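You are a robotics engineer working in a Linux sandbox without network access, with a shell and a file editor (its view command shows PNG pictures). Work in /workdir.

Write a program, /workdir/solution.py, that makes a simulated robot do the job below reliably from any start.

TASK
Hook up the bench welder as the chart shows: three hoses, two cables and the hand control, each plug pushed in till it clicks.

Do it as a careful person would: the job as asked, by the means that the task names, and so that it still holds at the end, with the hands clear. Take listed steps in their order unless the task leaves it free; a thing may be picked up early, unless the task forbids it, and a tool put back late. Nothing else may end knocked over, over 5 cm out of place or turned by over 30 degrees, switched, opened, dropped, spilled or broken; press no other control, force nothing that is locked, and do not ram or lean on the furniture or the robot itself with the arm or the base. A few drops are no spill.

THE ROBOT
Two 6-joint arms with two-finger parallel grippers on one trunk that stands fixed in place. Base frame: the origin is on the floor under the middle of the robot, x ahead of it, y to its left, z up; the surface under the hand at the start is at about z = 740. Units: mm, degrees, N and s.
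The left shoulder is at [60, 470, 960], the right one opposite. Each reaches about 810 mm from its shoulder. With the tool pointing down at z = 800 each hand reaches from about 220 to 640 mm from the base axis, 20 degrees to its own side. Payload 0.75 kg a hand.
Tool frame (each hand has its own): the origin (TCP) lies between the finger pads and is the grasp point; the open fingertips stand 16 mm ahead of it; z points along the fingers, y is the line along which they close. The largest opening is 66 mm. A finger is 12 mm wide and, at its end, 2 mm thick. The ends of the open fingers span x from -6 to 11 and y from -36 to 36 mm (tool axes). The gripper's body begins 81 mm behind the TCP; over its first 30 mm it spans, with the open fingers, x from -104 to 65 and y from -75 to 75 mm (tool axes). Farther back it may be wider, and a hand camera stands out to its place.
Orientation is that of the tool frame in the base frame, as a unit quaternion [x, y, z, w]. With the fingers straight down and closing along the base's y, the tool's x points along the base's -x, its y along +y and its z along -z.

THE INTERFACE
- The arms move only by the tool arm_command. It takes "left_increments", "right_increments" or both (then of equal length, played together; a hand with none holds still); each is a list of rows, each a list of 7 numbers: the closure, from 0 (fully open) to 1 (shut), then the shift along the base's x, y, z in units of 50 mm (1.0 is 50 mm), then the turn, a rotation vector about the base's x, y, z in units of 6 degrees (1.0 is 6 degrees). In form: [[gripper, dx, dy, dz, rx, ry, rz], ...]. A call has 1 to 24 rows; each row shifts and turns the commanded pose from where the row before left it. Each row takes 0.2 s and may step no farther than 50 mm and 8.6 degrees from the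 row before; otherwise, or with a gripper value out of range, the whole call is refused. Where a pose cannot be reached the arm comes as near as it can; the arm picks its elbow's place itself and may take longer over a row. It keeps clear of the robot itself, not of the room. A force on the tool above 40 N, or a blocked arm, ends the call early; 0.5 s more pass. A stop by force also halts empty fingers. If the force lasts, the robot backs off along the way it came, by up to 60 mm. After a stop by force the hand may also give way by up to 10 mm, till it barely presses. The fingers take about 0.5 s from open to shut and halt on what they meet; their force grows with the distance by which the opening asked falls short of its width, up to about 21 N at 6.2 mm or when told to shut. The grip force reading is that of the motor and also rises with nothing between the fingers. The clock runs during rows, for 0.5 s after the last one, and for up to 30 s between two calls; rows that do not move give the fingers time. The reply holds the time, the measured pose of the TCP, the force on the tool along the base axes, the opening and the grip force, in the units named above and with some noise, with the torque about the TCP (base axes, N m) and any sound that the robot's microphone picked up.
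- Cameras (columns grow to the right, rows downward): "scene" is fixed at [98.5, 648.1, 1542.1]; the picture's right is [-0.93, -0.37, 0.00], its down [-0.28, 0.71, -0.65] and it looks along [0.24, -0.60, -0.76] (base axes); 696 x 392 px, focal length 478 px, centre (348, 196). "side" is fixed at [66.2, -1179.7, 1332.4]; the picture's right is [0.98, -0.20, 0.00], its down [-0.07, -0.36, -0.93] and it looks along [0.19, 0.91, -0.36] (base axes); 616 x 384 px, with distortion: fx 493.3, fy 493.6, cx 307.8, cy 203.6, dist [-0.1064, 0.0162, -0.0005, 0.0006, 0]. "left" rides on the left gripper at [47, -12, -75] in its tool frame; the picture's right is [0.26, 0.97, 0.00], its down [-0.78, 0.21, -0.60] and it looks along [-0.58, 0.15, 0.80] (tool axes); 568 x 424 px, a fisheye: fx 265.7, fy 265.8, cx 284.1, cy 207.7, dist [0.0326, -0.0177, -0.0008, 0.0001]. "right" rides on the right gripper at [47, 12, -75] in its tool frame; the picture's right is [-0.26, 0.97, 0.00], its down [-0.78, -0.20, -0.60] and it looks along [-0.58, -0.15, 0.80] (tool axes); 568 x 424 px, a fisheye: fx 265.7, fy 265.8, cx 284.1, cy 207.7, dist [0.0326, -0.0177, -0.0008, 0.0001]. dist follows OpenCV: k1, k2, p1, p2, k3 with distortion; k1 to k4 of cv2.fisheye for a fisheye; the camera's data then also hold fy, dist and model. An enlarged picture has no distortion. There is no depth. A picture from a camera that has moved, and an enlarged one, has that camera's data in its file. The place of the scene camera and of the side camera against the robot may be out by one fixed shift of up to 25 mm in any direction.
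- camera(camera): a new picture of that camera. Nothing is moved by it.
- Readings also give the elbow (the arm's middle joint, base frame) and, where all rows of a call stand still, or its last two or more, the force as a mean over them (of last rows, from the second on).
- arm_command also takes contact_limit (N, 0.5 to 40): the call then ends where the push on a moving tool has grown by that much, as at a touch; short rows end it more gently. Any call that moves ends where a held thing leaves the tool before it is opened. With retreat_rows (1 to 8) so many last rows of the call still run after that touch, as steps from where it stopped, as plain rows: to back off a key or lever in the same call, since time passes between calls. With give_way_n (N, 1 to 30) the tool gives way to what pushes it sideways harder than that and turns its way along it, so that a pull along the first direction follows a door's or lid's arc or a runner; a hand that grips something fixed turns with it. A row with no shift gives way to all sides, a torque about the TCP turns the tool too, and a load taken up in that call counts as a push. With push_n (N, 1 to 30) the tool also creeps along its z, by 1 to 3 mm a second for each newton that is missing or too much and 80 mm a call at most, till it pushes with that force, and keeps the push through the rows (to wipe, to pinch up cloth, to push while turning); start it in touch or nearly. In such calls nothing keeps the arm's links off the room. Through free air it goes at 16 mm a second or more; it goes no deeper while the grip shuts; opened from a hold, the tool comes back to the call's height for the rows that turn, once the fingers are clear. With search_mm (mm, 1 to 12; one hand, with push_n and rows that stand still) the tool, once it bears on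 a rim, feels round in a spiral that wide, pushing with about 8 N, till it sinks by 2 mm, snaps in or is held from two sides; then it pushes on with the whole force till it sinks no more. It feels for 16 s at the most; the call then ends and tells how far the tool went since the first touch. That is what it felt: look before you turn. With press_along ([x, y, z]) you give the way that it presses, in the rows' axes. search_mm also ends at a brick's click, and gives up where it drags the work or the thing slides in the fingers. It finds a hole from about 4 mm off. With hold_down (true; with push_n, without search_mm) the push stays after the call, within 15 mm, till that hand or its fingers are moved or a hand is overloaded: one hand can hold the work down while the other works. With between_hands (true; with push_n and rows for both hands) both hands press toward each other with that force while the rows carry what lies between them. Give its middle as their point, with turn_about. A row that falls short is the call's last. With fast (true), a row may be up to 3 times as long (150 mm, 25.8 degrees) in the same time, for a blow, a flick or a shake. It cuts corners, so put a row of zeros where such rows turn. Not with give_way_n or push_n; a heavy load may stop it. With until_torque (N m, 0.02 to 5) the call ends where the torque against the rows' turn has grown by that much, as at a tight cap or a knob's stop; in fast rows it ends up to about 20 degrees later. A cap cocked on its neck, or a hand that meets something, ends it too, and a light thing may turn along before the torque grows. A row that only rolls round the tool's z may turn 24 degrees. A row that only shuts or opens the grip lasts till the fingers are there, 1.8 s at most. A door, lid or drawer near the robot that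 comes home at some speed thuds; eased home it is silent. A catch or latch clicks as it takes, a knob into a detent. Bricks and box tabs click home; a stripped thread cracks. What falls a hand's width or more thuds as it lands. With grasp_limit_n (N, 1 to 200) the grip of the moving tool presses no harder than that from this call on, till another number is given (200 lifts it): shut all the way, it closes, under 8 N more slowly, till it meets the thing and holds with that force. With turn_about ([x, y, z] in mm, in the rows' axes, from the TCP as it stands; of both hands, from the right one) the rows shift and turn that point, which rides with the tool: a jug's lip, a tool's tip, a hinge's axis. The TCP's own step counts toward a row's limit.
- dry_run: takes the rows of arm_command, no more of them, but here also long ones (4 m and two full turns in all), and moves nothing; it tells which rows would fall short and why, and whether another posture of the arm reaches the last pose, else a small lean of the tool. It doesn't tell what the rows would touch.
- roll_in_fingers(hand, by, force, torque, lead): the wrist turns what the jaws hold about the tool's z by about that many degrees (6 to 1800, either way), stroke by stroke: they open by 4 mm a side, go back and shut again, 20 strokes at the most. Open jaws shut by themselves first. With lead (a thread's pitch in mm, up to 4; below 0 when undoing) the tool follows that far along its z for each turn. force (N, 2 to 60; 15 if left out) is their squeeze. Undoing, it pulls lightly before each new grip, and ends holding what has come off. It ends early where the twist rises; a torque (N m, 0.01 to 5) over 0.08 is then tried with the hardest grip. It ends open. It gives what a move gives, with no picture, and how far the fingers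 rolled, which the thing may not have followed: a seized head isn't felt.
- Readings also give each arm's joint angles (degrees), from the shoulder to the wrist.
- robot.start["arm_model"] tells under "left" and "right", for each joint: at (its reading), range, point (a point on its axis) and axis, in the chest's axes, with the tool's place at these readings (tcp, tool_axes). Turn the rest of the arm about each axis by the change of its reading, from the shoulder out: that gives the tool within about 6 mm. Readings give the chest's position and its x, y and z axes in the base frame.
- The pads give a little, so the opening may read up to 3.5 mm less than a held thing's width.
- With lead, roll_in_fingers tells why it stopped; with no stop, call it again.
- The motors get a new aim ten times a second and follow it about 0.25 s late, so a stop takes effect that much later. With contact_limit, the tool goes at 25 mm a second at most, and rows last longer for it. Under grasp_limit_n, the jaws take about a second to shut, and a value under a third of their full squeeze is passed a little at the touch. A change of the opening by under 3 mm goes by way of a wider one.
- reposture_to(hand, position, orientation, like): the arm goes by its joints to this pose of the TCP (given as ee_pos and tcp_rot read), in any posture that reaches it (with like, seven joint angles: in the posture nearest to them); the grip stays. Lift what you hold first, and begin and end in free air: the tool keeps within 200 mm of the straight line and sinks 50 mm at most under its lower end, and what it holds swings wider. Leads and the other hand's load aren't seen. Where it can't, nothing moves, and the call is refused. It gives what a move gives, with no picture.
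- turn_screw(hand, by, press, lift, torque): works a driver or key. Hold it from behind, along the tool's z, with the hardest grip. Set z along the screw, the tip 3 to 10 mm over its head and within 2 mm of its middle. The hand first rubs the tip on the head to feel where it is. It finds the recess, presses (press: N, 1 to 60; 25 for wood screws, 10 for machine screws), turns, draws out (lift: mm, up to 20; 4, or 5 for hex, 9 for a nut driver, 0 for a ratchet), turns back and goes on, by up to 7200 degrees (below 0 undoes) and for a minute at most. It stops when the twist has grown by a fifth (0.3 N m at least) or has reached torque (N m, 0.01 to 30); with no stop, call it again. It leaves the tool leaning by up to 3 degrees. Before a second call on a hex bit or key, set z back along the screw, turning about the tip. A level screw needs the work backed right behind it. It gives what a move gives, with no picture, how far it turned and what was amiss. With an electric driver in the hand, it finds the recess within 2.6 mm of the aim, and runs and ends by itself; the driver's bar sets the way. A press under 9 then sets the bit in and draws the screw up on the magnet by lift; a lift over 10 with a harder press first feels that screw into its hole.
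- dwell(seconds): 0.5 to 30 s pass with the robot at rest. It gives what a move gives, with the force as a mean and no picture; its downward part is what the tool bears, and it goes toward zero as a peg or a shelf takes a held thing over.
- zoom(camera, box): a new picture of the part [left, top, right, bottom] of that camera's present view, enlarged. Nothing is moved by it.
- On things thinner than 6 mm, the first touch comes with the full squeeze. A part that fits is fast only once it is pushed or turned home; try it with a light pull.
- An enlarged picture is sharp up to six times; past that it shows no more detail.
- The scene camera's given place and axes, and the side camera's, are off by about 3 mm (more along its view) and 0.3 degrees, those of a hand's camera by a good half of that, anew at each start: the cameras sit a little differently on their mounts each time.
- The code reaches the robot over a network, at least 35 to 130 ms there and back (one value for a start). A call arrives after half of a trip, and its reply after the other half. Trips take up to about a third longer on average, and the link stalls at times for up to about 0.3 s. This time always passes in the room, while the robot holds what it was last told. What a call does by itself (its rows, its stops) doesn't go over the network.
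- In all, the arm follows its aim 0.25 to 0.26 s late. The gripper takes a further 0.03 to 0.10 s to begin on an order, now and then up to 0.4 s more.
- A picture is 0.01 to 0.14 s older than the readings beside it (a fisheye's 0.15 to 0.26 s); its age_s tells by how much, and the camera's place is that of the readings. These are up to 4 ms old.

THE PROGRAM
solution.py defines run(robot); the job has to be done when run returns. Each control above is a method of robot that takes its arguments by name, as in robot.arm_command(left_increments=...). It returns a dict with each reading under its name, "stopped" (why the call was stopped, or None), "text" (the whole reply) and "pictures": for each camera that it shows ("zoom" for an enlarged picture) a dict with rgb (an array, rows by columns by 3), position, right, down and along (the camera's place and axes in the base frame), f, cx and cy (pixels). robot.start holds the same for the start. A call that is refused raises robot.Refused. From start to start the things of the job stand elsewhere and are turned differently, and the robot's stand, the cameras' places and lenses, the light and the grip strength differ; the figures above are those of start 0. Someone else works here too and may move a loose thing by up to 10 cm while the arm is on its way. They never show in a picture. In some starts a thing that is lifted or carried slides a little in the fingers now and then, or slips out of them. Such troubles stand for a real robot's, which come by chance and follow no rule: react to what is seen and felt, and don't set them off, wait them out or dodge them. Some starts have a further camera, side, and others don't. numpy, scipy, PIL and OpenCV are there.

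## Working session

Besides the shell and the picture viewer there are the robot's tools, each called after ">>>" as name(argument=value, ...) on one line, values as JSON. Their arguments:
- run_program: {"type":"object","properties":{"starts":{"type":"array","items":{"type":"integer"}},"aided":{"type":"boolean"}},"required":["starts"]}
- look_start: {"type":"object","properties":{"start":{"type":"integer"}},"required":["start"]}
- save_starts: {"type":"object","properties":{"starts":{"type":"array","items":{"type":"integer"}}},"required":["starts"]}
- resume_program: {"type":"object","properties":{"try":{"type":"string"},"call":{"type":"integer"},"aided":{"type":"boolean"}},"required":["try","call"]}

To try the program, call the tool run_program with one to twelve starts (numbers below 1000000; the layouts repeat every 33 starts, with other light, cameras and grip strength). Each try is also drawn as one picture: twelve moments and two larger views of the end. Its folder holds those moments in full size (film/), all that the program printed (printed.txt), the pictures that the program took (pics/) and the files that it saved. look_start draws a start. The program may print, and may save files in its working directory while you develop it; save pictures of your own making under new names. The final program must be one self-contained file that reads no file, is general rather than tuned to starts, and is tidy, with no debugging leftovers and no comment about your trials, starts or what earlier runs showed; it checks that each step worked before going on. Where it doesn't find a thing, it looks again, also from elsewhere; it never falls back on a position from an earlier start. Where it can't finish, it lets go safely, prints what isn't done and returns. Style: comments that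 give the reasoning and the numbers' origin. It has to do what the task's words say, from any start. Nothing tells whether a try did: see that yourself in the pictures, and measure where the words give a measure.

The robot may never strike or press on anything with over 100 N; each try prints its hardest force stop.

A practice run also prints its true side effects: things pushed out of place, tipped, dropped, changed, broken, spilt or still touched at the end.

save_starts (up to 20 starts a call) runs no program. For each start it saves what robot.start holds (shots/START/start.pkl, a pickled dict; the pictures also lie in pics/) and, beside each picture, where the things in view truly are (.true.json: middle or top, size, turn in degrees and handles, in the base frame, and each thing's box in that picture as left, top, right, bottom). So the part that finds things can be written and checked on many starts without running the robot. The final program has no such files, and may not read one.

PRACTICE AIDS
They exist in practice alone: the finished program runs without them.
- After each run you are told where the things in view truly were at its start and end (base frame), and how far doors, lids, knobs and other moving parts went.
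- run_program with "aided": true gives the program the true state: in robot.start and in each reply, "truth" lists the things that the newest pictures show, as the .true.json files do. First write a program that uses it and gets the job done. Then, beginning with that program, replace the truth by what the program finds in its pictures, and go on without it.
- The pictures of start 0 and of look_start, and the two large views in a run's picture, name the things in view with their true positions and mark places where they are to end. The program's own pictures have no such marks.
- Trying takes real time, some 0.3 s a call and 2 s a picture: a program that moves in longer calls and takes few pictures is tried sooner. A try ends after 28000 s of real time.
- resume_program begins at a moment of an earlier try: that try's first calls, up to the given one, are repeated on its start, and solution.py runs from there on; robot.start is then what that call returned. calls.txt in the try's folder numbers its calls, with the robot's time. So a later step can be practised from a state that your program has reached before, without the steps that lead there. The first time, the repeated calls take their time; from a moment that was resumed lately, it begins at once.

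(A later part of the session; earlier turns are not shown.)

```bash
cd /workdir && cat src/d_ring.py src/e_bench.py src/f_plug.py
```

```text
# ---------------------------------------------------------------------------
# A socket is a black hole in a coloured ring on a white, upright panel.
# Each point of the ring's rim gives a plane through the camera that touches the
# ring; these planes are linear in the ring's middle.
# ---------------------------------------------------------------------------
RING = 17.0                       # outer radius, the same on every socket
TABLE = 740.0                     # as the task gives it
SOCKET_HEIGHT = TABLE + 55.0      # all four units have their sockets at one height


def circle(count):
    a = np.linspace(0, 2 * np.pi, count, endpoint=False)
    return np.c_[np.cos(a), np.sin(a)]


def ellipse_points(ellipse, count):
    """Points of an OpenCV ellipse and its outward normals."""
    middle, size, angle = ellipse
    axes = rot_z(angle)[:2, :2].T
    return middle + circle(count) * size / 2 @ axes, unit(circle(count) / size @ axes)


def off_ellipse(ellipse, pixels):
    middle, size, angle = ellipse
    return (np.linalg.norm((pixels - middle) @ rot_z(angle)[:2, :2] / size * 2, axis=1) - 1) * np.mean(size) / 2


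def rim_steps(view, pixels, normals, level):
    """How clearly each pixel lies on a step from the ring's colour (2.5 px in) to a white above level (2.5 px out)."""
    inner, outer = (sample(view.smooth, pixels + k * normals) for k in (-2.5, 2.5))
    white = outer.min(-1) > np.maximum(0.7 * outer.max(-1), level)
    return np.clip(1 - inner.min(-1) / (outer.min(-1) + 1), 0, 0.4) * white * view.shows(pixels)


def seek_rim(view, pixels, normals, level, reach):
    """The rim's pixels near those given (the steepest rise towards white), and which of them are clear."""
    steps = np.arange(-reach - 1, reach + 1.1, 0.25)
    whiteness = sample(view.smooth, pixels[:, None] + steps[:, None] * normals[:, None]).min(-1)
    rise = whiteness[:, 4:] - whiteness[:, :-4]
    steps = steps[2:-2]
    weight = np.maximum(rise - 0.6 * rise.max(1, keepdims=True), 0)
    weight *= np.abs(steps - steps[rise.argmax(1), None]) < 2
    found = pixels + (weight @ steps / (weight.sum(1) + 1e-9))[:, None] * normals
    inside = (rise.argmax(1) > 0) & (rise.argmax(1) < len(steps) - 1)
    return found, inside & (rim_steps(view, found, normals, level) > 0.15)


def touching_planes(view, pixels, normals):
    """The planes' normals in the camera's axes, pointing away from the ring."""
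    return unit(np.c_[normals, -(normals * view.rays(pixels)[:, :2]).sum(1)])


def plane_gaps(planes, middle, facing):
    """By how many mm a ring juts through each plane (all in the camera's axes)."""
    return planes @ middle + RING * np.sqrt(1 - (planes @ facing) ** 2)


class Ring:
    """A ring as one picture shows it."""

    def __init__(self, view, planes, colour, hole):
        self.planes = planes
        facing = heading(0) @ view.axes              # the panels face the robot within about 10 degrees
        self.middle = np.linalg.lstsq(planes, -plane_gaps(planes, np.zeros(3), facing), rcond=None)[0]
        self.pixels_per_mm = view.f / np.linalg.norm(self.middle)
        if colour.min() > 0.62 * colour.max():
            self.kind = 'wide' if hole > 0.315 else 'grey'      # holes of 0.345 and 0.287 of the ring's width
        else:
            self.kind = ('red', 'green', 'blue')[colour.argmax()]
        self.socket = None


def find_rings(view):
    """The empty sockets of which at least 60 % of the rim show."""
    value = view.smooth.max(2)
    dark = np.uint8(value < 0.42 * cv2.morphologyEx(value, cv2.MORPH_CLOSE, np.ones((71, 71), np.uint8)))
    rings = []
    for contour in cv2.findContours(dark, cv2.RETR_LIST, cv2.CHAIN_APPROX_NONE)[0]:
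        if not 12 <= len(contour) <= 260:
            continue
        middle, size, angle = hole = cv2.fitEllipse(contour)
        if not 3 < min(size) <= max(size) < 2 * min(size) or not view.shows(np.array(middle)):
            continue
        ragged = np.abs(off_ellipse(hole, contour[:, 0])).max() > 0.9 + 0.04 * size[0]
        if ragged or not dark[int(middle[1]), int(middle[0])]:
            continue
        size = np.add(size, 1.0)                     # the contour runs through the last dark pixels
        colour = np.median(sample(view.smooth, ellipse_points((middle, 2 * size, angle), 36)[0]), 0)
        # A small hole's shape says little about the ring's, so several squeezes are tried with each size.
        squeezed = [np.sqrt(size.prod()) * np.array([k, 1 / k]) for k in np.linspace(0.75, 1.0, 8)]
        guesses = [(middle, s * k, angle) for s in squeezed for k in np.geomspace(2.4, 6.2, 28)]
        pixels, normals = (np.array(a) for a in zip(*(ellipse_points(e, 24) for e in guesses)))
        ellipse = guesses[rim_steps(view, pixels, normals, 0.8 * colour.max()).mean(1).argmax()]
        for reach, slack in ((3 + 0.05 * max(ellipse[1]), 2.0), (3.0, 0.8), (1.5, 0.5)):
            pixels, normals = ellipse_points(ellipse, 72)
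            pixels, clear = seek_rim(view, pixels, normals, 0.8 * colour.max(), reach)
            good = clear
            for tolerance in (3 * slack, slack):
                if good.sum() >= 30:
                    ellipse = cv2.fitEllipse(np.float32(pixels[good]))
                    good = clear & (np.abs(off_ellipse(ellipse, pixels)) < tolerance)
            if good.sum() < 30:
                break
        width = np.sqrt(np.prod(ellipse[1]))
        if good.sum() >= 44 and np.linalg.norm(np.subtract(ellipse[0], middle)) < 0.04 * width:
            planes = touching_planes(view, pixels[good], normals[good])
            rings.append(Ring(view, planes, colour, np.sqrt(size.prod()) / width))
    return rings


def fit_ring(view, middle, inward, spread):
    """The middle of a partly hidden ring near the given one, and the share of its rim that was found.

    spread is the doubt about its place: inward, sideways and up."""
    axes = np.array([inward, np.cross(UP, inward), UP])
    spread, spokes = np.asarray(spread, float), circle(120) @ axes[1:]
    pixels = view.project(middle + RING * spokes)
    normals = unit(np.roll(pixels, 1, 0) - np.roll(pixels, -1, 0))[:, ::-1] * [1, -1]
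    normals *= np.sign(normals[0] @ (pixels[0] - view.project(middle)))
    level = 0.55 * np.percentile(sample(view.smooth, view.project(middle + 1.3 * RING * spokes)).min(-1), 92)
    change = np.zeros(3)
    for share in (1.0, 0.4, 0.15):
        guesses = change + share * spread * SCATTER[:, :3]
        steps = rim_steps(view, view.project((middle + guesses @ axes)[:, None] + RING * spokes), normals, level)
        change = guesses[np.argmax(steps.mean(1) - 0.001 * ((guesses / spread) ** 2).sum(1))]
    for reach in (4.0, 2.5, 2.0):
        pixels, clear = seek_rim(view, view.project(middle + change @ axes + RING * spokes), normals, level, reach)
        planes = touching_planes(view, pixels[clear], normals[clear])
        slopes = planes @ view.axes.T @ axes.T
        gaps = plane_gaps(planes, (middle - view.place) @ view.axes, inward @ view.axes)
        for _ in range(4):
            weight = 0.5 / (0.08 ** 2 + (gaps + slopes @ change) ** 2)       # a rim is found within 0.08 mm
            change = -np.linalg.solve(slopes.T * weight @ slopes + np.diag(spread ** -2.0), slopes.T * weight @ gaps)
    return middle + change @ axes, np.sum(np.abs(gaps + slopes @ change) < 0.15) / len(spokes)


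# ---------------------------------------------------------------------------
# The bench: where the four units stand.  The rings also serve to calibrate the
# arms, so the units' poses, the joints' offsets and the cameras' mounts are
# fitted together to all the rings seen so far.
# ---------------------------------------------------------------------------
# Each unit's width with its feet, the spacing of its sockets, and those from left to right as its panel names them.
UNITS = {
    'water cooler': (156.0, 62.0, [('RETURN', 'red'), ('SUPPLY', 'blue')]),
    'torch block': (290.0, 60.0, [('COLD', 'blue'), ('HOT', 'red'), ('POWER', 'grey'), ('GAS', 'green')]),
    'welder': (236.0, 58.0, [('GAS', 'green'), ('MINUS', 'grey'), ('REMOTE', 'wide'), ('PLUS', 'grey')]),
    'earth block': (130.0, 0.0, [('WORK', 'grey')]),
}
OFFSET_SD = np.array([1.5, 1.5, 1.5, 2.0, 2.0, 4.0])       # the readings are out by 2 to 6 degrees in all
MOUNT_SD = np.array([1.7, 1.7, 1.7, 0.2, 0.2, 0.2])        # a good half of 3 mm and 0.3 degrees
SLACK_SD = np.full(6, 0.15)                                # the part of the offsets that changes with the posture


class Unit:
    def __init__(self, name, width, spacing, sockets):
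        self.name, self.width, self.spacing = name, width, spacing
        self.pose = None                                   # x, y of the middle of its sockets, and yaw
        self.sockets = [Socket(self, label, kind, ((len(sockets) - 1) / 2 - k) * spacing)
                        for k, (label, kind) in enumerate(sockets)]


class Socket:
    def __init__(self, owner, label, kind, shift):
        self.unit, self.label, self.kind, self.shift = owner, label, kind, shift

    def __str__(self):
        return f"the {self.unit.name}'s {self.label} socket"

    @property
    def inward(self):
        return heading(self.unit.pose[2])

    @property
    def place(self):
        x, y, yaw = self.unit.pose
        return np.array([x, y, SOCKET_HEIGHT]) + self.shift * heading(yaw + 90)


class Sighting:
    """The rings of one picture."""

    def __init__(self, arm, rings):
        self.arm, self.q, self.rings = arm, arm.q.copy(), rings
        self.slack = np.zeros(6)

    def place_of(self, ring):
        place, axes = self.arm.camera(self.q + self.slack)
        return place + axes @ ring.middle

    def misfit(self):
        """The rims' errors in units of their scatter."""
        place, axes = self.arm.camera(self.q + self.slack)
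        errors = []
        for ring in self.rings:
            if ring.socket:
                gaps = plane_gaps(ring.planes, (ring.socket.place - place) @ axes, ring.socket.inward @ axes)
                # Blur widens or narrows a whole rim alike, so its mean gap counts for little.
                errors.append((gaps - 0.9 * gaps.mean()) * ring.pixels_per_mm / 0.3)
        return np.concatenate(errors)


class Bench:
    def __init__(self, arms):
        self.arms = arms
        self.units = {name: Unit(name, *row) for name, row in UNITS.items()}
        self.sightings = []

    def socket(self, name, label):
        return next(socket for socket in self.units[name].sockets if socket.label == label)

    def sockets(self):
        """The sockets whose places are known."""
        return [socket for u in self.units.values() if u.pose is not None for socket in u.sockets]

    def clearance(self, points):
        """How far each point lies in front of the units or beside them, seen from above."""
        gaps = [np.maximum(-c[:, 0], np.abs(c[:, 1]) - u.width / 2) for u in self.units.values() if u.pose is not None
                for c in [(points - u.pose * [1, 1, 0]) @ rot_z(u.pose[2])]]
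        return np.min(gaps, 0) if gaps else np.full(len(points), np.inf)

    def note(self, arm, view):
        """Adds the rings that a picture shows."""
        sighting = Sighting(arm, find_rings(view))
        sighting.rings = [r for r in sighting.rings if abs(sighting.place_of(r)[2] - SOCKET_HEIGHT) < 45]
        self.sightings.append(sighting)
        self.name_pairs(sighting)
        self.adjust()
        if self.name_singles():
            self.adjust()

    def name_pairs(self, sighting):
        """Two rings side by side tell which they are: no pair of kinds occurs twice."""
        rings = sorted(sighting.rings, key=lambda ring: -sighting.place_of(ring)[1])
        for left, right in zip(rings, rings[1:]):
            gap = sighting.place_of(left) - sighting.place_of(right)
            for u in self.units.values():
                for a, b in zip(u.sockets, u.sockets[1:]):
                    if (a.kind, b.kind) == (left.kind, right.kind) and abs(gap[1] - u.spacing) < 9 and abs(gap[0]) < 35:
                        left.socket, right.socket = a, b
                        if u.pose is None:
                            u.pose = sighting.place_of(left) * [1, 1, 0] - [0, a.shift, 0]

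    def name_singles(self):
        """Names lone rings by the units already placed; the lone grey one right of the welder is WORK."""
        welder, earth = self.units['welder'], self.units['earth block']
        named = False
        for sighting in self.sightings:
            for ring in (r for r in sighting.rings if not r.socket):
                place = sighting.place_of(ring)
                if earth.pose is None and welder.pose is not None and ring.kind == 'grey':
                    if place[1] < welder.sockets[-1].place[1] - 50:
                        earth.pose = place * [1, 1, 0]
                for socket in self.sockets():
                    if socket.kind == ring.kind and np.linalg.norm((socket.place - place) * [0.5, 1, 0.5]) < 20:
                        ring.socket, named = socket, True
        return named

    def adjust(self):
        """Gauss-Newton steps on all the unknowns, which are changed in place."""
        sightings = [s for s in self.sightings if any(ring.socket for ring in s.rings)]
        blocks = [(a.offset, OFFSET_SD) for a in self.arms] + [(a.mount_error, MOUNT_SD) for a in self.arms]
        blocks += [(u.pose, np.array([1e4, 1e4, 15.0])) for u in self.units.values() if u.pose is not None]
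        blocks += [(s.slack, SLACK_SD) for s in sightings]
        ends = np.cumsum([len(values) for values, _ in blocks])
        index = {id(values): np.arange(end - len(values), end) for (values, _), end in zip(blocks, ends)}
        prior = np.concatenate([sd ** -2.0 for _, sd in blocks])
        for _ in range(8):
            normal, pull = np.diag(prior), -prior * np.concatenate([values for values, _ in blocks])
            for s in sightings:
                used = [s.arm.offset, s.arm.mount_error, s.slack]
                used += [u.pose for u in {ring.socket.unit for ring in s.rings if ring.socket}]
                misfit, rows = s.misfit(), []
                for values in used:
                    for k in range(len(values)):
                        values[k] += 1e-3
                        rows.append((s.misfit() - misfit) / 1e-3)
                        values[k] -= 1e-3
                rows, at = np.array(rows), np.concatenate([index[id(values)] for values in used])
                normal[np.ix_(at, at)] += rows @ rows.T
                pull[at] -= rows @ misfit
            step = np.linalg.solve(normal, pull)
            for values, _ in blocks:
                values += step[index[id(values)]]
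            if np.abs(step).max() < 0.3:
                break

# ---------------------------------------------------------------------------
# A plug is a solid of revolution.  Its pose is the middle of its body's front
# face and the axis towards the pin's tip.
# ---------------------------------------------------------------------------
class Shape:
    def __init__(self, pin, pin_radius, body, radius, sleeve_radii, lead_radius, sleeve=9.0, bevel=1.5, nose=1.2):
        self.pin, self.pin_radius, self.body, self.radius = pin, pin_radius, body, radius
        end = -body - sleeve
        self.tail = -end                      # from the body's front to where the lead begins
        self.profile = np.array([
            (pin, pin_radius - nose), (pin - nose, pin_radius), (0, pin_radius), (0, radius),
            (bevel - body, radius), (-body, radius - bevel), (-body, sleeve_radii[0]),
            (end, sleeve_radii[1]), (end, lead_radius), (end - 60, lead_radius + 2)])

    def outline(self, eye):
        """Points of the edges that show from eye (in the plug's axes, x to the tip), and their tangents."""
        points, tangents = [], []
        for s, r in self.profile[:-2]:
            a = np.linspace(0, 2 * np.pi, int(6 * r) + 8, endpoint=False)
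            points.append(np.c_[np.full_like(a, s), r * np.cos(a), r * np.sin(a)])
            tangents.append(np.c_[0 * a, -np.sin(a), np.cos(a)])
        for k in (1, 3, 6):                   # the flanks of the pin, the body and the sleeve
            (s0, r0), (s1, r1) = self.profile[k:k + 2]
            slope = (r1 - r0) / (s1 - s0)
            grazing = (r0 + slope * (eye[0] - s0)) / np.hypot(eye[1], eye[2])
            t = np.linspace(0.1, 0.9, int((s0 - s1) / 1.5))[:, None]
            for side in (-1, 1) if abs(grazing) < 1 else ():
                a = np.arctan2(eye[2], eye[1]) + side * np.arccos(grazing)
                p0, p1 = (np.array([s, r * np.cos(a), r * np.sin(a)]) for s, r in self.profile[k:k + 2])
                points.append(p0 + t * (p1 - p0))
                tangents.append(np.tile(unit(p1 - p0), (len(t), 1)))
        points, tangents = np.concatenate(points), np.concatenate(tangents)
        ray = points[:, None] + np.linspace(0.6, 70, 90)[:, None] * unit(eye - points)[:, None]
        solid = np.interp(-ray[..., 0], -self.profile[:, 0] + 1e-6 * np.arange(10), self.profile[:, 1], 0, 0)
        seen = (np.hypot(ray[..., 1], ray[..., 2]) > solid - 0.03).all(1)
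        return points[seen], tangents[seen]


def plug_axes(axis):
    side = unit(np.cross(UP, axis))
    return np.c_[axis, side, np.cross(axis, side)]


def moved(front, axis, change, pivot):
    """The pose after a change (along, sideways, up in mm; yaw, pitch in degrees) about a point of the axis."""
    axes = plug_axes(axis)
    change = np.asarray(change, float)
    new_axis = unit(axis + np.tan(np.radians(change[..., 3:5])) @ axes[:, 1:].T)
    return front + pivot * axis + change[..., :3] @ axes.T - pivot * new_axis, new_axis


def drawn(view, points, front, axis):
    """The pixels of points given in the plug's axes, for one pose or an array of them."""
    side = unit(np.cross(UP, axis))
    axes = np.stack([axis, side, np.cross(axis, side)], -2)
    return view.project(front[..., None, :] + points @ axes)


def normals_of(view, points, tangents, front, axis):
    pixels = drawn(view, points, front, axis)
    along = unit(drawn(view, points + 0.1 * tangents, front, axis) - pixels)
    return pixels, along[:, ::-1] * [1, -1]


def fit_plug(view, shape, front, axis, spread):
    """The pose near the given one whose outline the picture's edges bear out best.

    spread is the doubt about each of the five changes of `moved`.
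    Returns the pose and the share of the outline that has an edge."""
    pivot = -shape.body / 2
    scale = view.f / np.linalg.norm(front + pivot * axis - view.place)       # pixels per mm
    spread = np.asarray(spread, float)
    change = np.zeros(5)

    def outline():
        pose = moved(front, axis, change, pivot)
        points, tangents = shape.outline((view.place - pose[0]) @ plug_axes(pose[1]))
        pixels, normals = normals_of(view, points, tangents, *pose)
        keep = view.shows(pixels)
        keep |= keep.sum() < 10
        return points[keep], pixels[keep], normals[keep]

    # First a scatter of poses that narrows round the best, on edges that get sharper with it.
    for share in (1.0, 0.5, 0.3, 0.15):
        points, _, normals = outline()
        guesses = change + share * spread * SCATTER
        blur = float(np.clip(round(0.3 * share * scale * spread[:3].max()), 1, 6))
        contrast = view.contrast(drawn(view, points, *moved(front, axis, guesses, pivot)), normals, blur)
        change = guesses[np.argmax(np.minimum(contrast, 0.3).mean(1) - 0.001 * ((guesses / spread) ** 2).sum(1))]
    # Then least squares on the nearest edges.  A dozen facets stand in for each circle: 0.1 mm of scatter.
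    noise = 0.4 + 0.1 * scale
    for reach in noise * np.array([5, 4, 3, 2.5, 2.5]):
        points, pixels, normals = outline()
        gaps, strength = seek_edges(view, pixels, normals, reach, 1.0)
        steps = drawn(view, points, *moved(front, axis, change + 0.01 * np.eye(5), pivot))
        slopes = ((steps - pixels) * normals).sum(-1).T / 0.01
        step = np.zeros(5)
        for _ in range(4):
            # Neighbouring points err alike, so each counts for a quarter.
            weight = 0.25 * np.minimum(strength / 0.12, 1) ** 2 / (noise ** 2 + (gaps - slopes @ step) ** 2)
            step = np.linalg.solve(slopes.T * weight @ slopes + np.diag(spread ** -2.0),
                                   slopes.T * weight @ gaps - change / spread ** 2)
        change = change + step
    support = np.mean((strength > 0.05) & (np.abs(gaps - slopes @ step) < 1.3 * noise))
    return (*moved(front, axis, change, pivot), support)


def fit_lying(view, shape, front, axis, enough):
    """fit_plug for a plug on the table.  Seen from behind, its flanks fit at many places along it, and it may
    rest on another lead: so the fit begins anew, shifted or tipped, till its support is enough."""
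    best = front, axis, 0.0
    for along, tilt in ((0, 0), (-6, 0), (6, 0), (-3, -9), (-3, 9)):
        start = moved(front, axis, [along, 0, abs(tilt) / 3, 0, tilt], -shape.body / 2)
        best = max(best, fit_plug(view, shape, *start, [3, 2, 2.5, 3.5, 2.5]), key=lambda fit: fit[2])
        if best[2] > enough:
            break
    return best
```

```bash
cd /workdir && cat src/g_find.py src/h_hold.py src/x_dev.py; ./build.sh
```

```text
# ---------------------------------------------------------------------------
# Finding plugs on the table.  A tint is (red over green, blue over green,
# brightness), in logarithms and against the table's, which takes out the light.
# ---------------------------------------------------------------------------
TINTS = {'red': (0.9, 0.15, -0.1), 'blue': (-0.46, 0.74, 0.0), 'green': (-0.68, -0.26, -0.1),
         'yellow': (0.1, -0.86, 0.15), 'black': (-0.07, 0.2, -0.55), 'grey': (-0.11, 0.23, 0.25),
         'brass': (0.11, -0.44, -0.1)}
# The plugs' sizes as close pictures give them; the body's radius is the mean one of its twelve facets.
WATER_PLUG = Shape(pin=16, pin_radius=3.5, body=32, radius=7.87, sleeve_radii=(4.8, 4.1), lead_radius=3.0)
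CABLE_PLUG = Shape(pin=18, pin_radius=4.5, body=42, radius=10.82, sleeve_radii=(6.6, 4.3), lead_radius=3.5)
SHAPES = {'red': WATER_PLUG, 'blue': WATER_PLUG, 'black': CABLE_PLUG, 'yellow': CABLE_PLUG,
          'green': Shape(pin=16, pin_radius=2.75, body=30, radius=7.37, sleeve_radii=(4.5, 4.0), lead_radius=3.0),
          'grey': Shape(pin=12, pin_radius=5.5, body=30, radius=8.85, sleeve_radii=(5.4, 3.6), lead_radius=2.5)}


def tints_of(view):
    red, green, blue = np.moveaxis(np.log(view.smooth + 14.0), -1, 0)
    tints = np.dstack([red - green, blue - green, (red + green + blue) / 3])
    tints[..., :2] -= np.median(tints[:len(tints) // 2, :, :2], (0, 1))     # the upper half is mostly table
    bare = np.float32(np.linalg.norm(tints[..., :2], axis=-1) < 0.08) + 1e-4
    # The hand shades the table unevenly, so brightness is taken against the bare table close by.
    tints[..., 2] -= cv2.GaussianBlur(bare * tints[..., 2], (0, 0), 25) / cv2.GaussianBlur(bare, (0, 0), 25)
    return tints


def likeness(view, colour):
    """How like a colour each pixel is, from 0 to 1."""
    if view.tints is None:
        view.tints = tints_of(view)
    tint = np.array(TINTS[colour])
    width = 0.02 + 0.36 * np.linalg.norm(tint[:2])
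    widths = (width, width, 0.35 if colour in ('black', 'grey') else 0.7)
    return np.float32(np.exp(-0.5 * (((view.tints - tint) / widths) ** 2).sum(-1))) * (view.covered == 0)


def patches_of(view, colour, height, step):
    """The points of a level grid at which a picture shows a colour."""
    grid = np.mgrid[-350:350:step, -350:350:step].reshape(2, -1).T + view.place[:2]
    points = np.c_[grid, np.full(len(grid), height)]
    pixels = view.project(points)
    return points[view.shows(pixels, 8) & (sample(likeness(view, colour), pixels) > 0.4)]


def find_plugs(view, colour, allowed, dip=0.0):
    """The poses (front, axis) and scores of the plugs of a colour that lie where allowed(points) holds.

    With a dip (degrees) they stand on their pin's tip, as when another lead holds theirs up."""
    shape = SHAPES[colour]
    body, pin, sleeve = (likeness(view, c) for c in (colour, 'grey' if colour == 'grey' else 'brass', 'black'))
    half = shape.body / 2
    height = max(shape.radius, shape.pin_radius + (half + shape.pin) * np.sin(np.radians(dip)))
    middles = patches_of(view, colour, TABLE + height, 2.5)
    middles = middles[allowed(middles)][:, None]
    if not len(middles):
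        return []
    axes, scores = [(rot_z(yaw) @ rot_y(dip))[:, 0] for yaw in np.arange(-180, 180, 7.5)], []
    for axis in axes:
        ray = unit(middles - view.place)
        across = unit(np.cross(axis, ray))
        # The body's ends hide so much of the pin or the sleeve beyond them.
        lean = ray @ axis / np.linalg.norm(np.cross(axis, ray), axis=-1)

        def mean(image, alongs, sides, shift=0.0):
            s, t = (a.reshape(-1, 1) for a in np.meshgrid(alongs, sides))
            points = middles + (s + np.reshape(shift, (-1, 1, 1))) * axis + t * across
            return sample(image, view.project(points)).mean(1)

        # The colour on the body and not beside it; the pin ahead, narrower than the body; the sleeve behind.
        hidden = np.clip(shape.radius * lean, 0, shape.pin - 1)
        scores.append(mean(body, np.linspace(-0.6, 0.9, 5) * half, np.array([-0.65, 0.65]) * shape.radius)
                      - mean(body, np.linspace(-0.8, 0.8, 4) * half, np.array([-1.4, 1.4]) * shape.radius)
                      + 0.4 * mean(pin, half + shape.pin * np.array([0.4, 0.6]), [0], 0.5 * hidden)
                      - 0.4 * mean(body, [half + 3], np.array([-0.9, 0.9]) * shape.radius, 0.5 * hidden)
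                      + 0.3 * mean(sleeve, [-half - 3, -half - 6], [-2, 2]))
    scores, found = np.array(scores), []
    while scores.max() > 0.75:
        k, i = np.unravel_index(scores.argmax(), scores.shape)
        found.append((middles[i, 0] + half * axes[k], axes[k], scores[k, i]))
        scores[:, np.linalg.norm(middles - middles[i], axis=-1)[:, 0] < shape.body] = 0
    return found


def plugs_in(view, colour, allowed, dips=(0, 13, 26)):
    """The plugs that a picture shows by both their colours and their outline: (front, axis, merit).

    The merit is positive where the two together leave no doubt."""
    shape, finds = SHAPES[colour], []
    for dip in dips:
        for front, axis, score in find_plugs(view, colour, allowed, dip)[:4]:
            if any(merit > 0.15 and np.linalg.norm(known - front) < shape.body for known, _, merit in finds):
                continue
            needed = max(0.4, 1.5 - score) + (0.12 if dip else 0)
            front, axis, support = fit_lying(view, shape, front, axis, min(needed, 0.6))
            # Any blot may pass for a plug seen end on.  So a doubtful one must show its lead, 12 degrees aslant.
            aslant = np.linalg.norm(np.cross(axis, unit(front - view.place))) > 0.21
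            pixels = view.project(front - np.outer([0, shape.tail + 5, shape.tail + 10, shape.tail + 15], axis))
            has_lead = view.shows(pixels).all() and sample(likeness(view, colour), pixels[1:]).mean() > 0.35
            dev_plug(view, shape, front, axis, support)  #DEV
            trace('   plug', colour, dip, front, yaw_of(axis), np.degrees(axis[2]), 'score', score, 'support', support, 'merit %.2f' % (support - needed), 'lead' * int(has_lead), 'aslant' * int(aslant))  #DEV
            if (support > needed and not dip) or (support > 0.45 and aslant and has_lead):
                finds.append((front, axis, support - needed))
    return distinct(finds, shape)


def distinct(finds, shape):
    """The best find of each plug, by merit."""
    kept = []
    for find in sorted(finds, key=lambda find: -find[2]):
        if all(np.linalg.norm(find[0] - known[0]) > shape.body + 5 for known in kept):
            kept.append(find)
    return kept


def crossings(view, top, under):
    """The points of the table where a lead of one colour lies over a lead of another:
    there the upper colour shows, and the lower one on both sides of it."""
    points = patches_of(view, top, TABLE + 7, 1.5)
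    if not len(points):
        return points
    # The leads are 7 mm thick at most, so 8 to 14 mm to either side lies beyond the upper one.
    steps = np.array([[reach * heading(yaw) for reach in (8, 11, 14)] for yaw in range(0, 180, 10)])
    lower = likeness(view, under)
    sides = [sample(lower, view.project(points[:, None, None] + side * steps)).mean(-1) for side in (1, -1)]
    return points[np.minimum(*sides).max(1) > 0.45]


def on_lead(points, front, axis):
    """Whether more than a few stray points lie in a cone round the first 180 mm of a plug's lead."""
    back, aside, _ = ((front - points) @ plug_axes(axis)).T
    return np.sum((back < 180) & (np.abs(aside) < 8 + 0.3 * back)) > 4


def clutter(views, own, points):
    """How likely it is that a lead of another colour than own lies at each point; a little where no picture tells."""
    found = np.full(points.shape[:-1], -1.0)
    for view in views:
        others, pixels = np.max([likeness(view, c) for c in SHAPES if c != own], 0), view.project(points)
        found = np.maximum(found, np.where(view.shows(pixels), sample(others, pixels) > 0.4, -1))
    return np.where(found < 0, 0.015, found)


# ---------------------------------------------------------------------------
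# A plug in the hand, and bringing it home.
# ---------------------------------------------------------------------------
# The fingers lean 42 degrees: with less the gripper's body meets a tall panel, with more the camera meets the table.
PITCH = 42.0
LEVEL = tool_axes(0, PITCH)
FINGER_DROP = 20.0        # the fingertips' lowest corner under the TCP at that lean
FINGER_REACH = 15.5       # and their foremost corner ahead of it
ENTERED = 4.3             # a pin that is caught on the hole's edge reads up to 3.3 mm deep


def box_round(middle, half):
    """Points round a box, for a picture to take in."""
    return middle + np.array([(i, j, k) for i in (-1, 0, 1) for j in (-1, 0, 1) for k in (-1, 1)]) * half


class Hold:
    """A plug in the fingers.  Its pose is counted in the hand's level frame: the TCP, with the axes
    that are the base's when the tool has the axes LEVEL."""

    def __init__(self, arm, shape, front, axis):
        self.arm, self.shape = arm, shape
        origin, axes = self.frame()
        # Shutting the fingers centres the plug between them and lines it up with them.
        self.front, self.axis = (front - origin) @ axes * [1, 0, 1], unit(axis @ axes * [1, 0, 1])

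    def frame(self):
        p, r = self.arm.pose()
        return p, r @ LEVEL.T

    @property
    def tip(self):
        """The pin's tip in the tool's axes."""
        return (self.front + self.shape.pin * self.axis) @ LEVEL

    def feel(self, by_lead=False):
        """Checks by the opening that the plug's body, or else its lead or sleeve, is between the fingers."""
        width = 2 * self.shape.radius - 1.0       # the pads give by about 1 mm
        if not (1.5 if by_lead else width - 2) < self.arm.opening < width + 2:
            raise Setback('the fingers do not hold the plug')

    def axes_for(self, socket, roll):
        """The tool's axes that point the plug into a socket."""
        return plug_axes(socket.inward) @ rot_x(roll) @ plug_axes(self.axis).T @ LEVEL

    def measure(self, ring, spread):
        """Fits the plug's pose to a new picture, which is returned with the plug and the fingers masked."""
        self.feel()
        origin, axes = self.frame()
        body = origin + axes @ (self.front - 0.7 * self.shape.body * self.axis)
        view = self.arm.picture(np.vstack([box_round(body, [4, 19, 19]), box_round(ring, [1, 20, 22])]), masked=1)
        # The second, wider search is for a plug that has slid or tipped in the fingers.
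        near, far = (fit_plug(view.within(origin, axes), self.shape, self.front, self.axis, doubt)
                     for doubt in (spread, [6, 1, 4, 1, 10]))
        trace('   fits', near[0], near[1] * 57.3, near[2], far[0], far[1] * 57.3, far[2])  #DEV
        self.front, self.axis, support = far if far[2] > near[2] + 0.06 else near
        dev_plug(view.within(origin, axes), self.shape, self.front, self.axis, support)  #DEV
        # Tipped up by over 9 degrees, or held too near its front, it would bring the hand against the panel.
        # Tipped down by over 22, it would bring the camera level with its lead.
        if support < 0.42 or not -0.38 < self.axis[2] < 0.16 or self.front[0] < FINGER_REACH + 1:
            raise Setback('the plug lies badly in the fingers')
        rims = [(s, *(r * c)) for s, r in self.shape.profile[:6] for c in circle(16)]
        view.cover(origin + (self.front + rims @ plug_axes(self.axis).T) @ axes.T)
        view.cover(self.arm.fingers()[1])
        return view


class Entry:
    """The way of a held plug into its socket.  Places are those of the pin's tip, counted from the
    middle of the hole: inward, sideways and up."""

    def __init__(self, hold, socket, roll):
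        self.hold, self.arm, self.socket, self.roll = hold, hold.arm, socket, roll
        self.hole, self.axes = socket.place, plug_axes(socket.inward)
        self.snaps = self.arm.heard('snap')

    def clicked(self):
        return self.arm.heard('snap') > self.snaps

    def joints(self, *place):
        axes = self.hold.axes_for(self.socket, self.roll)
        return self.arm.joints_for(self.hole + self.axes @ place, axes, self.hold.tip)

    def tip(self):
        return (self.arm.where(self.hold.tip) - self.hole) @ self.axes

    def press(self, place, force, wiggle=0.0):
        """Pushes with a force; a wiggle of so many N goes once round it to free a pin that has caught."""
        round_it = [force + wiggle * np.r_[0, c] for c in circle(12)] if wiggle else []
        self.arm.press(self.joints(*place), self.hold.tip, [self.axes @ f for f in [force, *round_it, force]])
        self.hold.feel()

    def sight(self, plug_doubt, ring_doubt):
        """Measures the plug and the ring in one picture, so that the camera's own errors cancel."""
        view = self.hold.measure(self.hole, plug_doubt)
        hole, rim = fit_ring(view, self.hole, self.socket.inward, ring_doubt)
        dev_ring(view, hole, self.socket.inward, rim)  #DEV
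        trace('   ring', (hole - self.socket.place) @ self.axes, rim, 'tip', self.tip())  #DEV
        if rim > 0.12:
            self.hole = hole
        return rim > 0.12

    def enter(self):
        """Sets the pin into the hole, which takes it from 1.5 mm off."""
        arm = self.arm
        for tried, off in enumerate([(0, 0), (0, 0), (0, 0.8), (0, -0.8), (0.8, 0), (-0.8, 0)]):
            # From 20 mm out all joints go on one way, which takes up their play and tells their lag.
            arm.follow([self.joints(-20, 0, 0)], free=not tried)
            arm.follow([self.joints(-11, 0, 0)], still=2)
            self.sight([0.7, 0.4, 0.7, 0.7, 1.5], [0.5, 1, 1])
            for depth in (-7, -3.5):
                arm.follow([self.joints(depth, *off)])
            near = self.tip()  #DEV
            for force, wiggle in ((4, 0), (5, 3)):
                self.press((4, *off), np.array([force, 0, 0]), wiggle)
                trace('enter', tried, wiggle, near, self.tip(), arm.force @ self.axes)  #DEV
                if self.tip()[0] > ENTERED:
                    return
                if self.tip()[0] < 1.5:           # flat on the ring: more force would only tip the plug
                    break
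        raise Setback('the pin does not find the hole')

    def push(self):
        """Pushes ever harder till the latch clicks.  It takes some 12 N; the fingers slide at about 25."""
        sideways = np.zeros(2)
        for force in (4, 9, 14, 18, 21, 24):
            depth, *off = self.tip()
            # 3 N against each mm that the hand strays beyond the pin's play.
            sideways -= 3.0 * (off - np.clip(off, -0.8, 0.8))
            try:
                self.press((min(depth + 3, self.hold.shape.pin), 0, 0), np.r_[force, sideways], 4.0 * (force > 20))
            except Setback:
                if not self.clicked():        # after the click, a stop only means that the plug is home
                    raise
            trace('push', force, sideways, self.tip() - [self.hold.shape.pin, 0, 0], self.arm.force @ self.axes)  #DEV
            if self.clicked():
                return
        raise Setback('the plug did not click')


import pickle, traceback, time
np.set_printoptions(precision=2, suppress=True, linewidth=250)
_D = dict(n=0, pics=[], im=None, calls=[], truth=None)


def _fmt(x):
    if isinstance(x, (float, np.floating)): return '%.2f' % x
    if isinstance(x, (list, tuple)): return '(' + ' '.join(_fmt(v) for v in x) + ')'
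    return str(x)


def trace(*a):
    with open('trace.txt', 'a') as f: f.write('c%d p%d ' % (_D['n'], len(_D['pics']) - 1) + ' '.join(_fmt(x) for x in a) + '\n')


def _dots(px, col):
    im = _D['im']
    for p in px.reshape(-1, 2):
        if np.abs(p).max() < 5000: cv2.circle(im, (int(p[0] * 8), int(p[1] * 8)), 7, col, -1, cv2.LINE_AA, 3)
    cv2.imwrite('d%03d.jpg' % (len(_D['pics']) - 1), im)


def dev_picture(arm, view):
    _D['pics'].append(dict(n=_D['n'], hand=arm.hand, q=arm.q.copy(), opening=arm.opening, offset=arm.offset.copy(), mount=arm.mount,
                           mount_error=arm.mount_error.copy(), truth=_D['truth'], fits=[], covered=cv2.imencode('.png', view.covered)[1],
                           pic=dict(png=cv2.imencode('.png', view.rgb.astype(np.uint8))[1], f=view.f, cx=view.centre[0] + .5, cy=view.centre[1] + .5)))
    _D['im'] = np.ascontiguousarray((255 * (view.rgb[..., ::-1] / 255) ** 0.75).astype(np.uint8))
    _dots(np.zeros((0, 2)), 0)


def dev_plug(view, shape, front, axis, support):
    A = plug_axes(axis); px = view.project(front + shape.outline((view.place - front) @ A)[0] @ A.T)
    _D['pics'][-1]['fits'].append(('plug', [k for k, v in SHAPES.items() if v is shape][0], view.place, view.axes, front, axis, support))
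    cv2.putText(_D['im'], 'plug %.2f' % support, (400, 25), 0, 0.8, (0, 255, 255), 2)
    _dots(px[view.shows(px)], (255, 255, 0))


def dev_ring(view, middle, inward, rim):
    px = view.project(middle + RING * circle(90) @ np.array([np.cross(UP, inward), UP]))
    _D['pics'][-1]['fits'].append(('ring', view.place, view.axes, middle, inward, rim))
    cv2.putText(_D['im'], 'ring %.2f' % rim, (400, 55), 0, 0.8, (0, 255, 255), 2)
    _dots(np.vstack([px[view.shows(px)], view.project(middle)]), (255, 0, 255))


class _Spy:
    def __init__(self, robot): self._r = robot; self.start = robot.start; self.Refused = robot.Refused

    def __getattr__(self, name):
        def call(**k):
            r = getattr(self._r, name)(**k); _D['n'] += 1
            if r.get('truth'): _D['truth'] = r['truth']
            _D['calls'].append((name, k, {a: b for a, b in r.items() if a not in ('pictures', 'text')}))
            if r.get('heard') or r.get('stopped'): trace('   EVENT', r.get('heard'), r.get('stopped'))
            return r
        return call


_run = run


def run(robot):
    try:
        _run(_Spy(robot))
    except Exception:
        trace(traceback.format_exc()); print('CRASH', traceback.format_exc()[-300:])
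    finally:
        pickle.dump((_D['pics'], _D['calls']), open('log.pkl', 'wb'))
1621 solution.py
```

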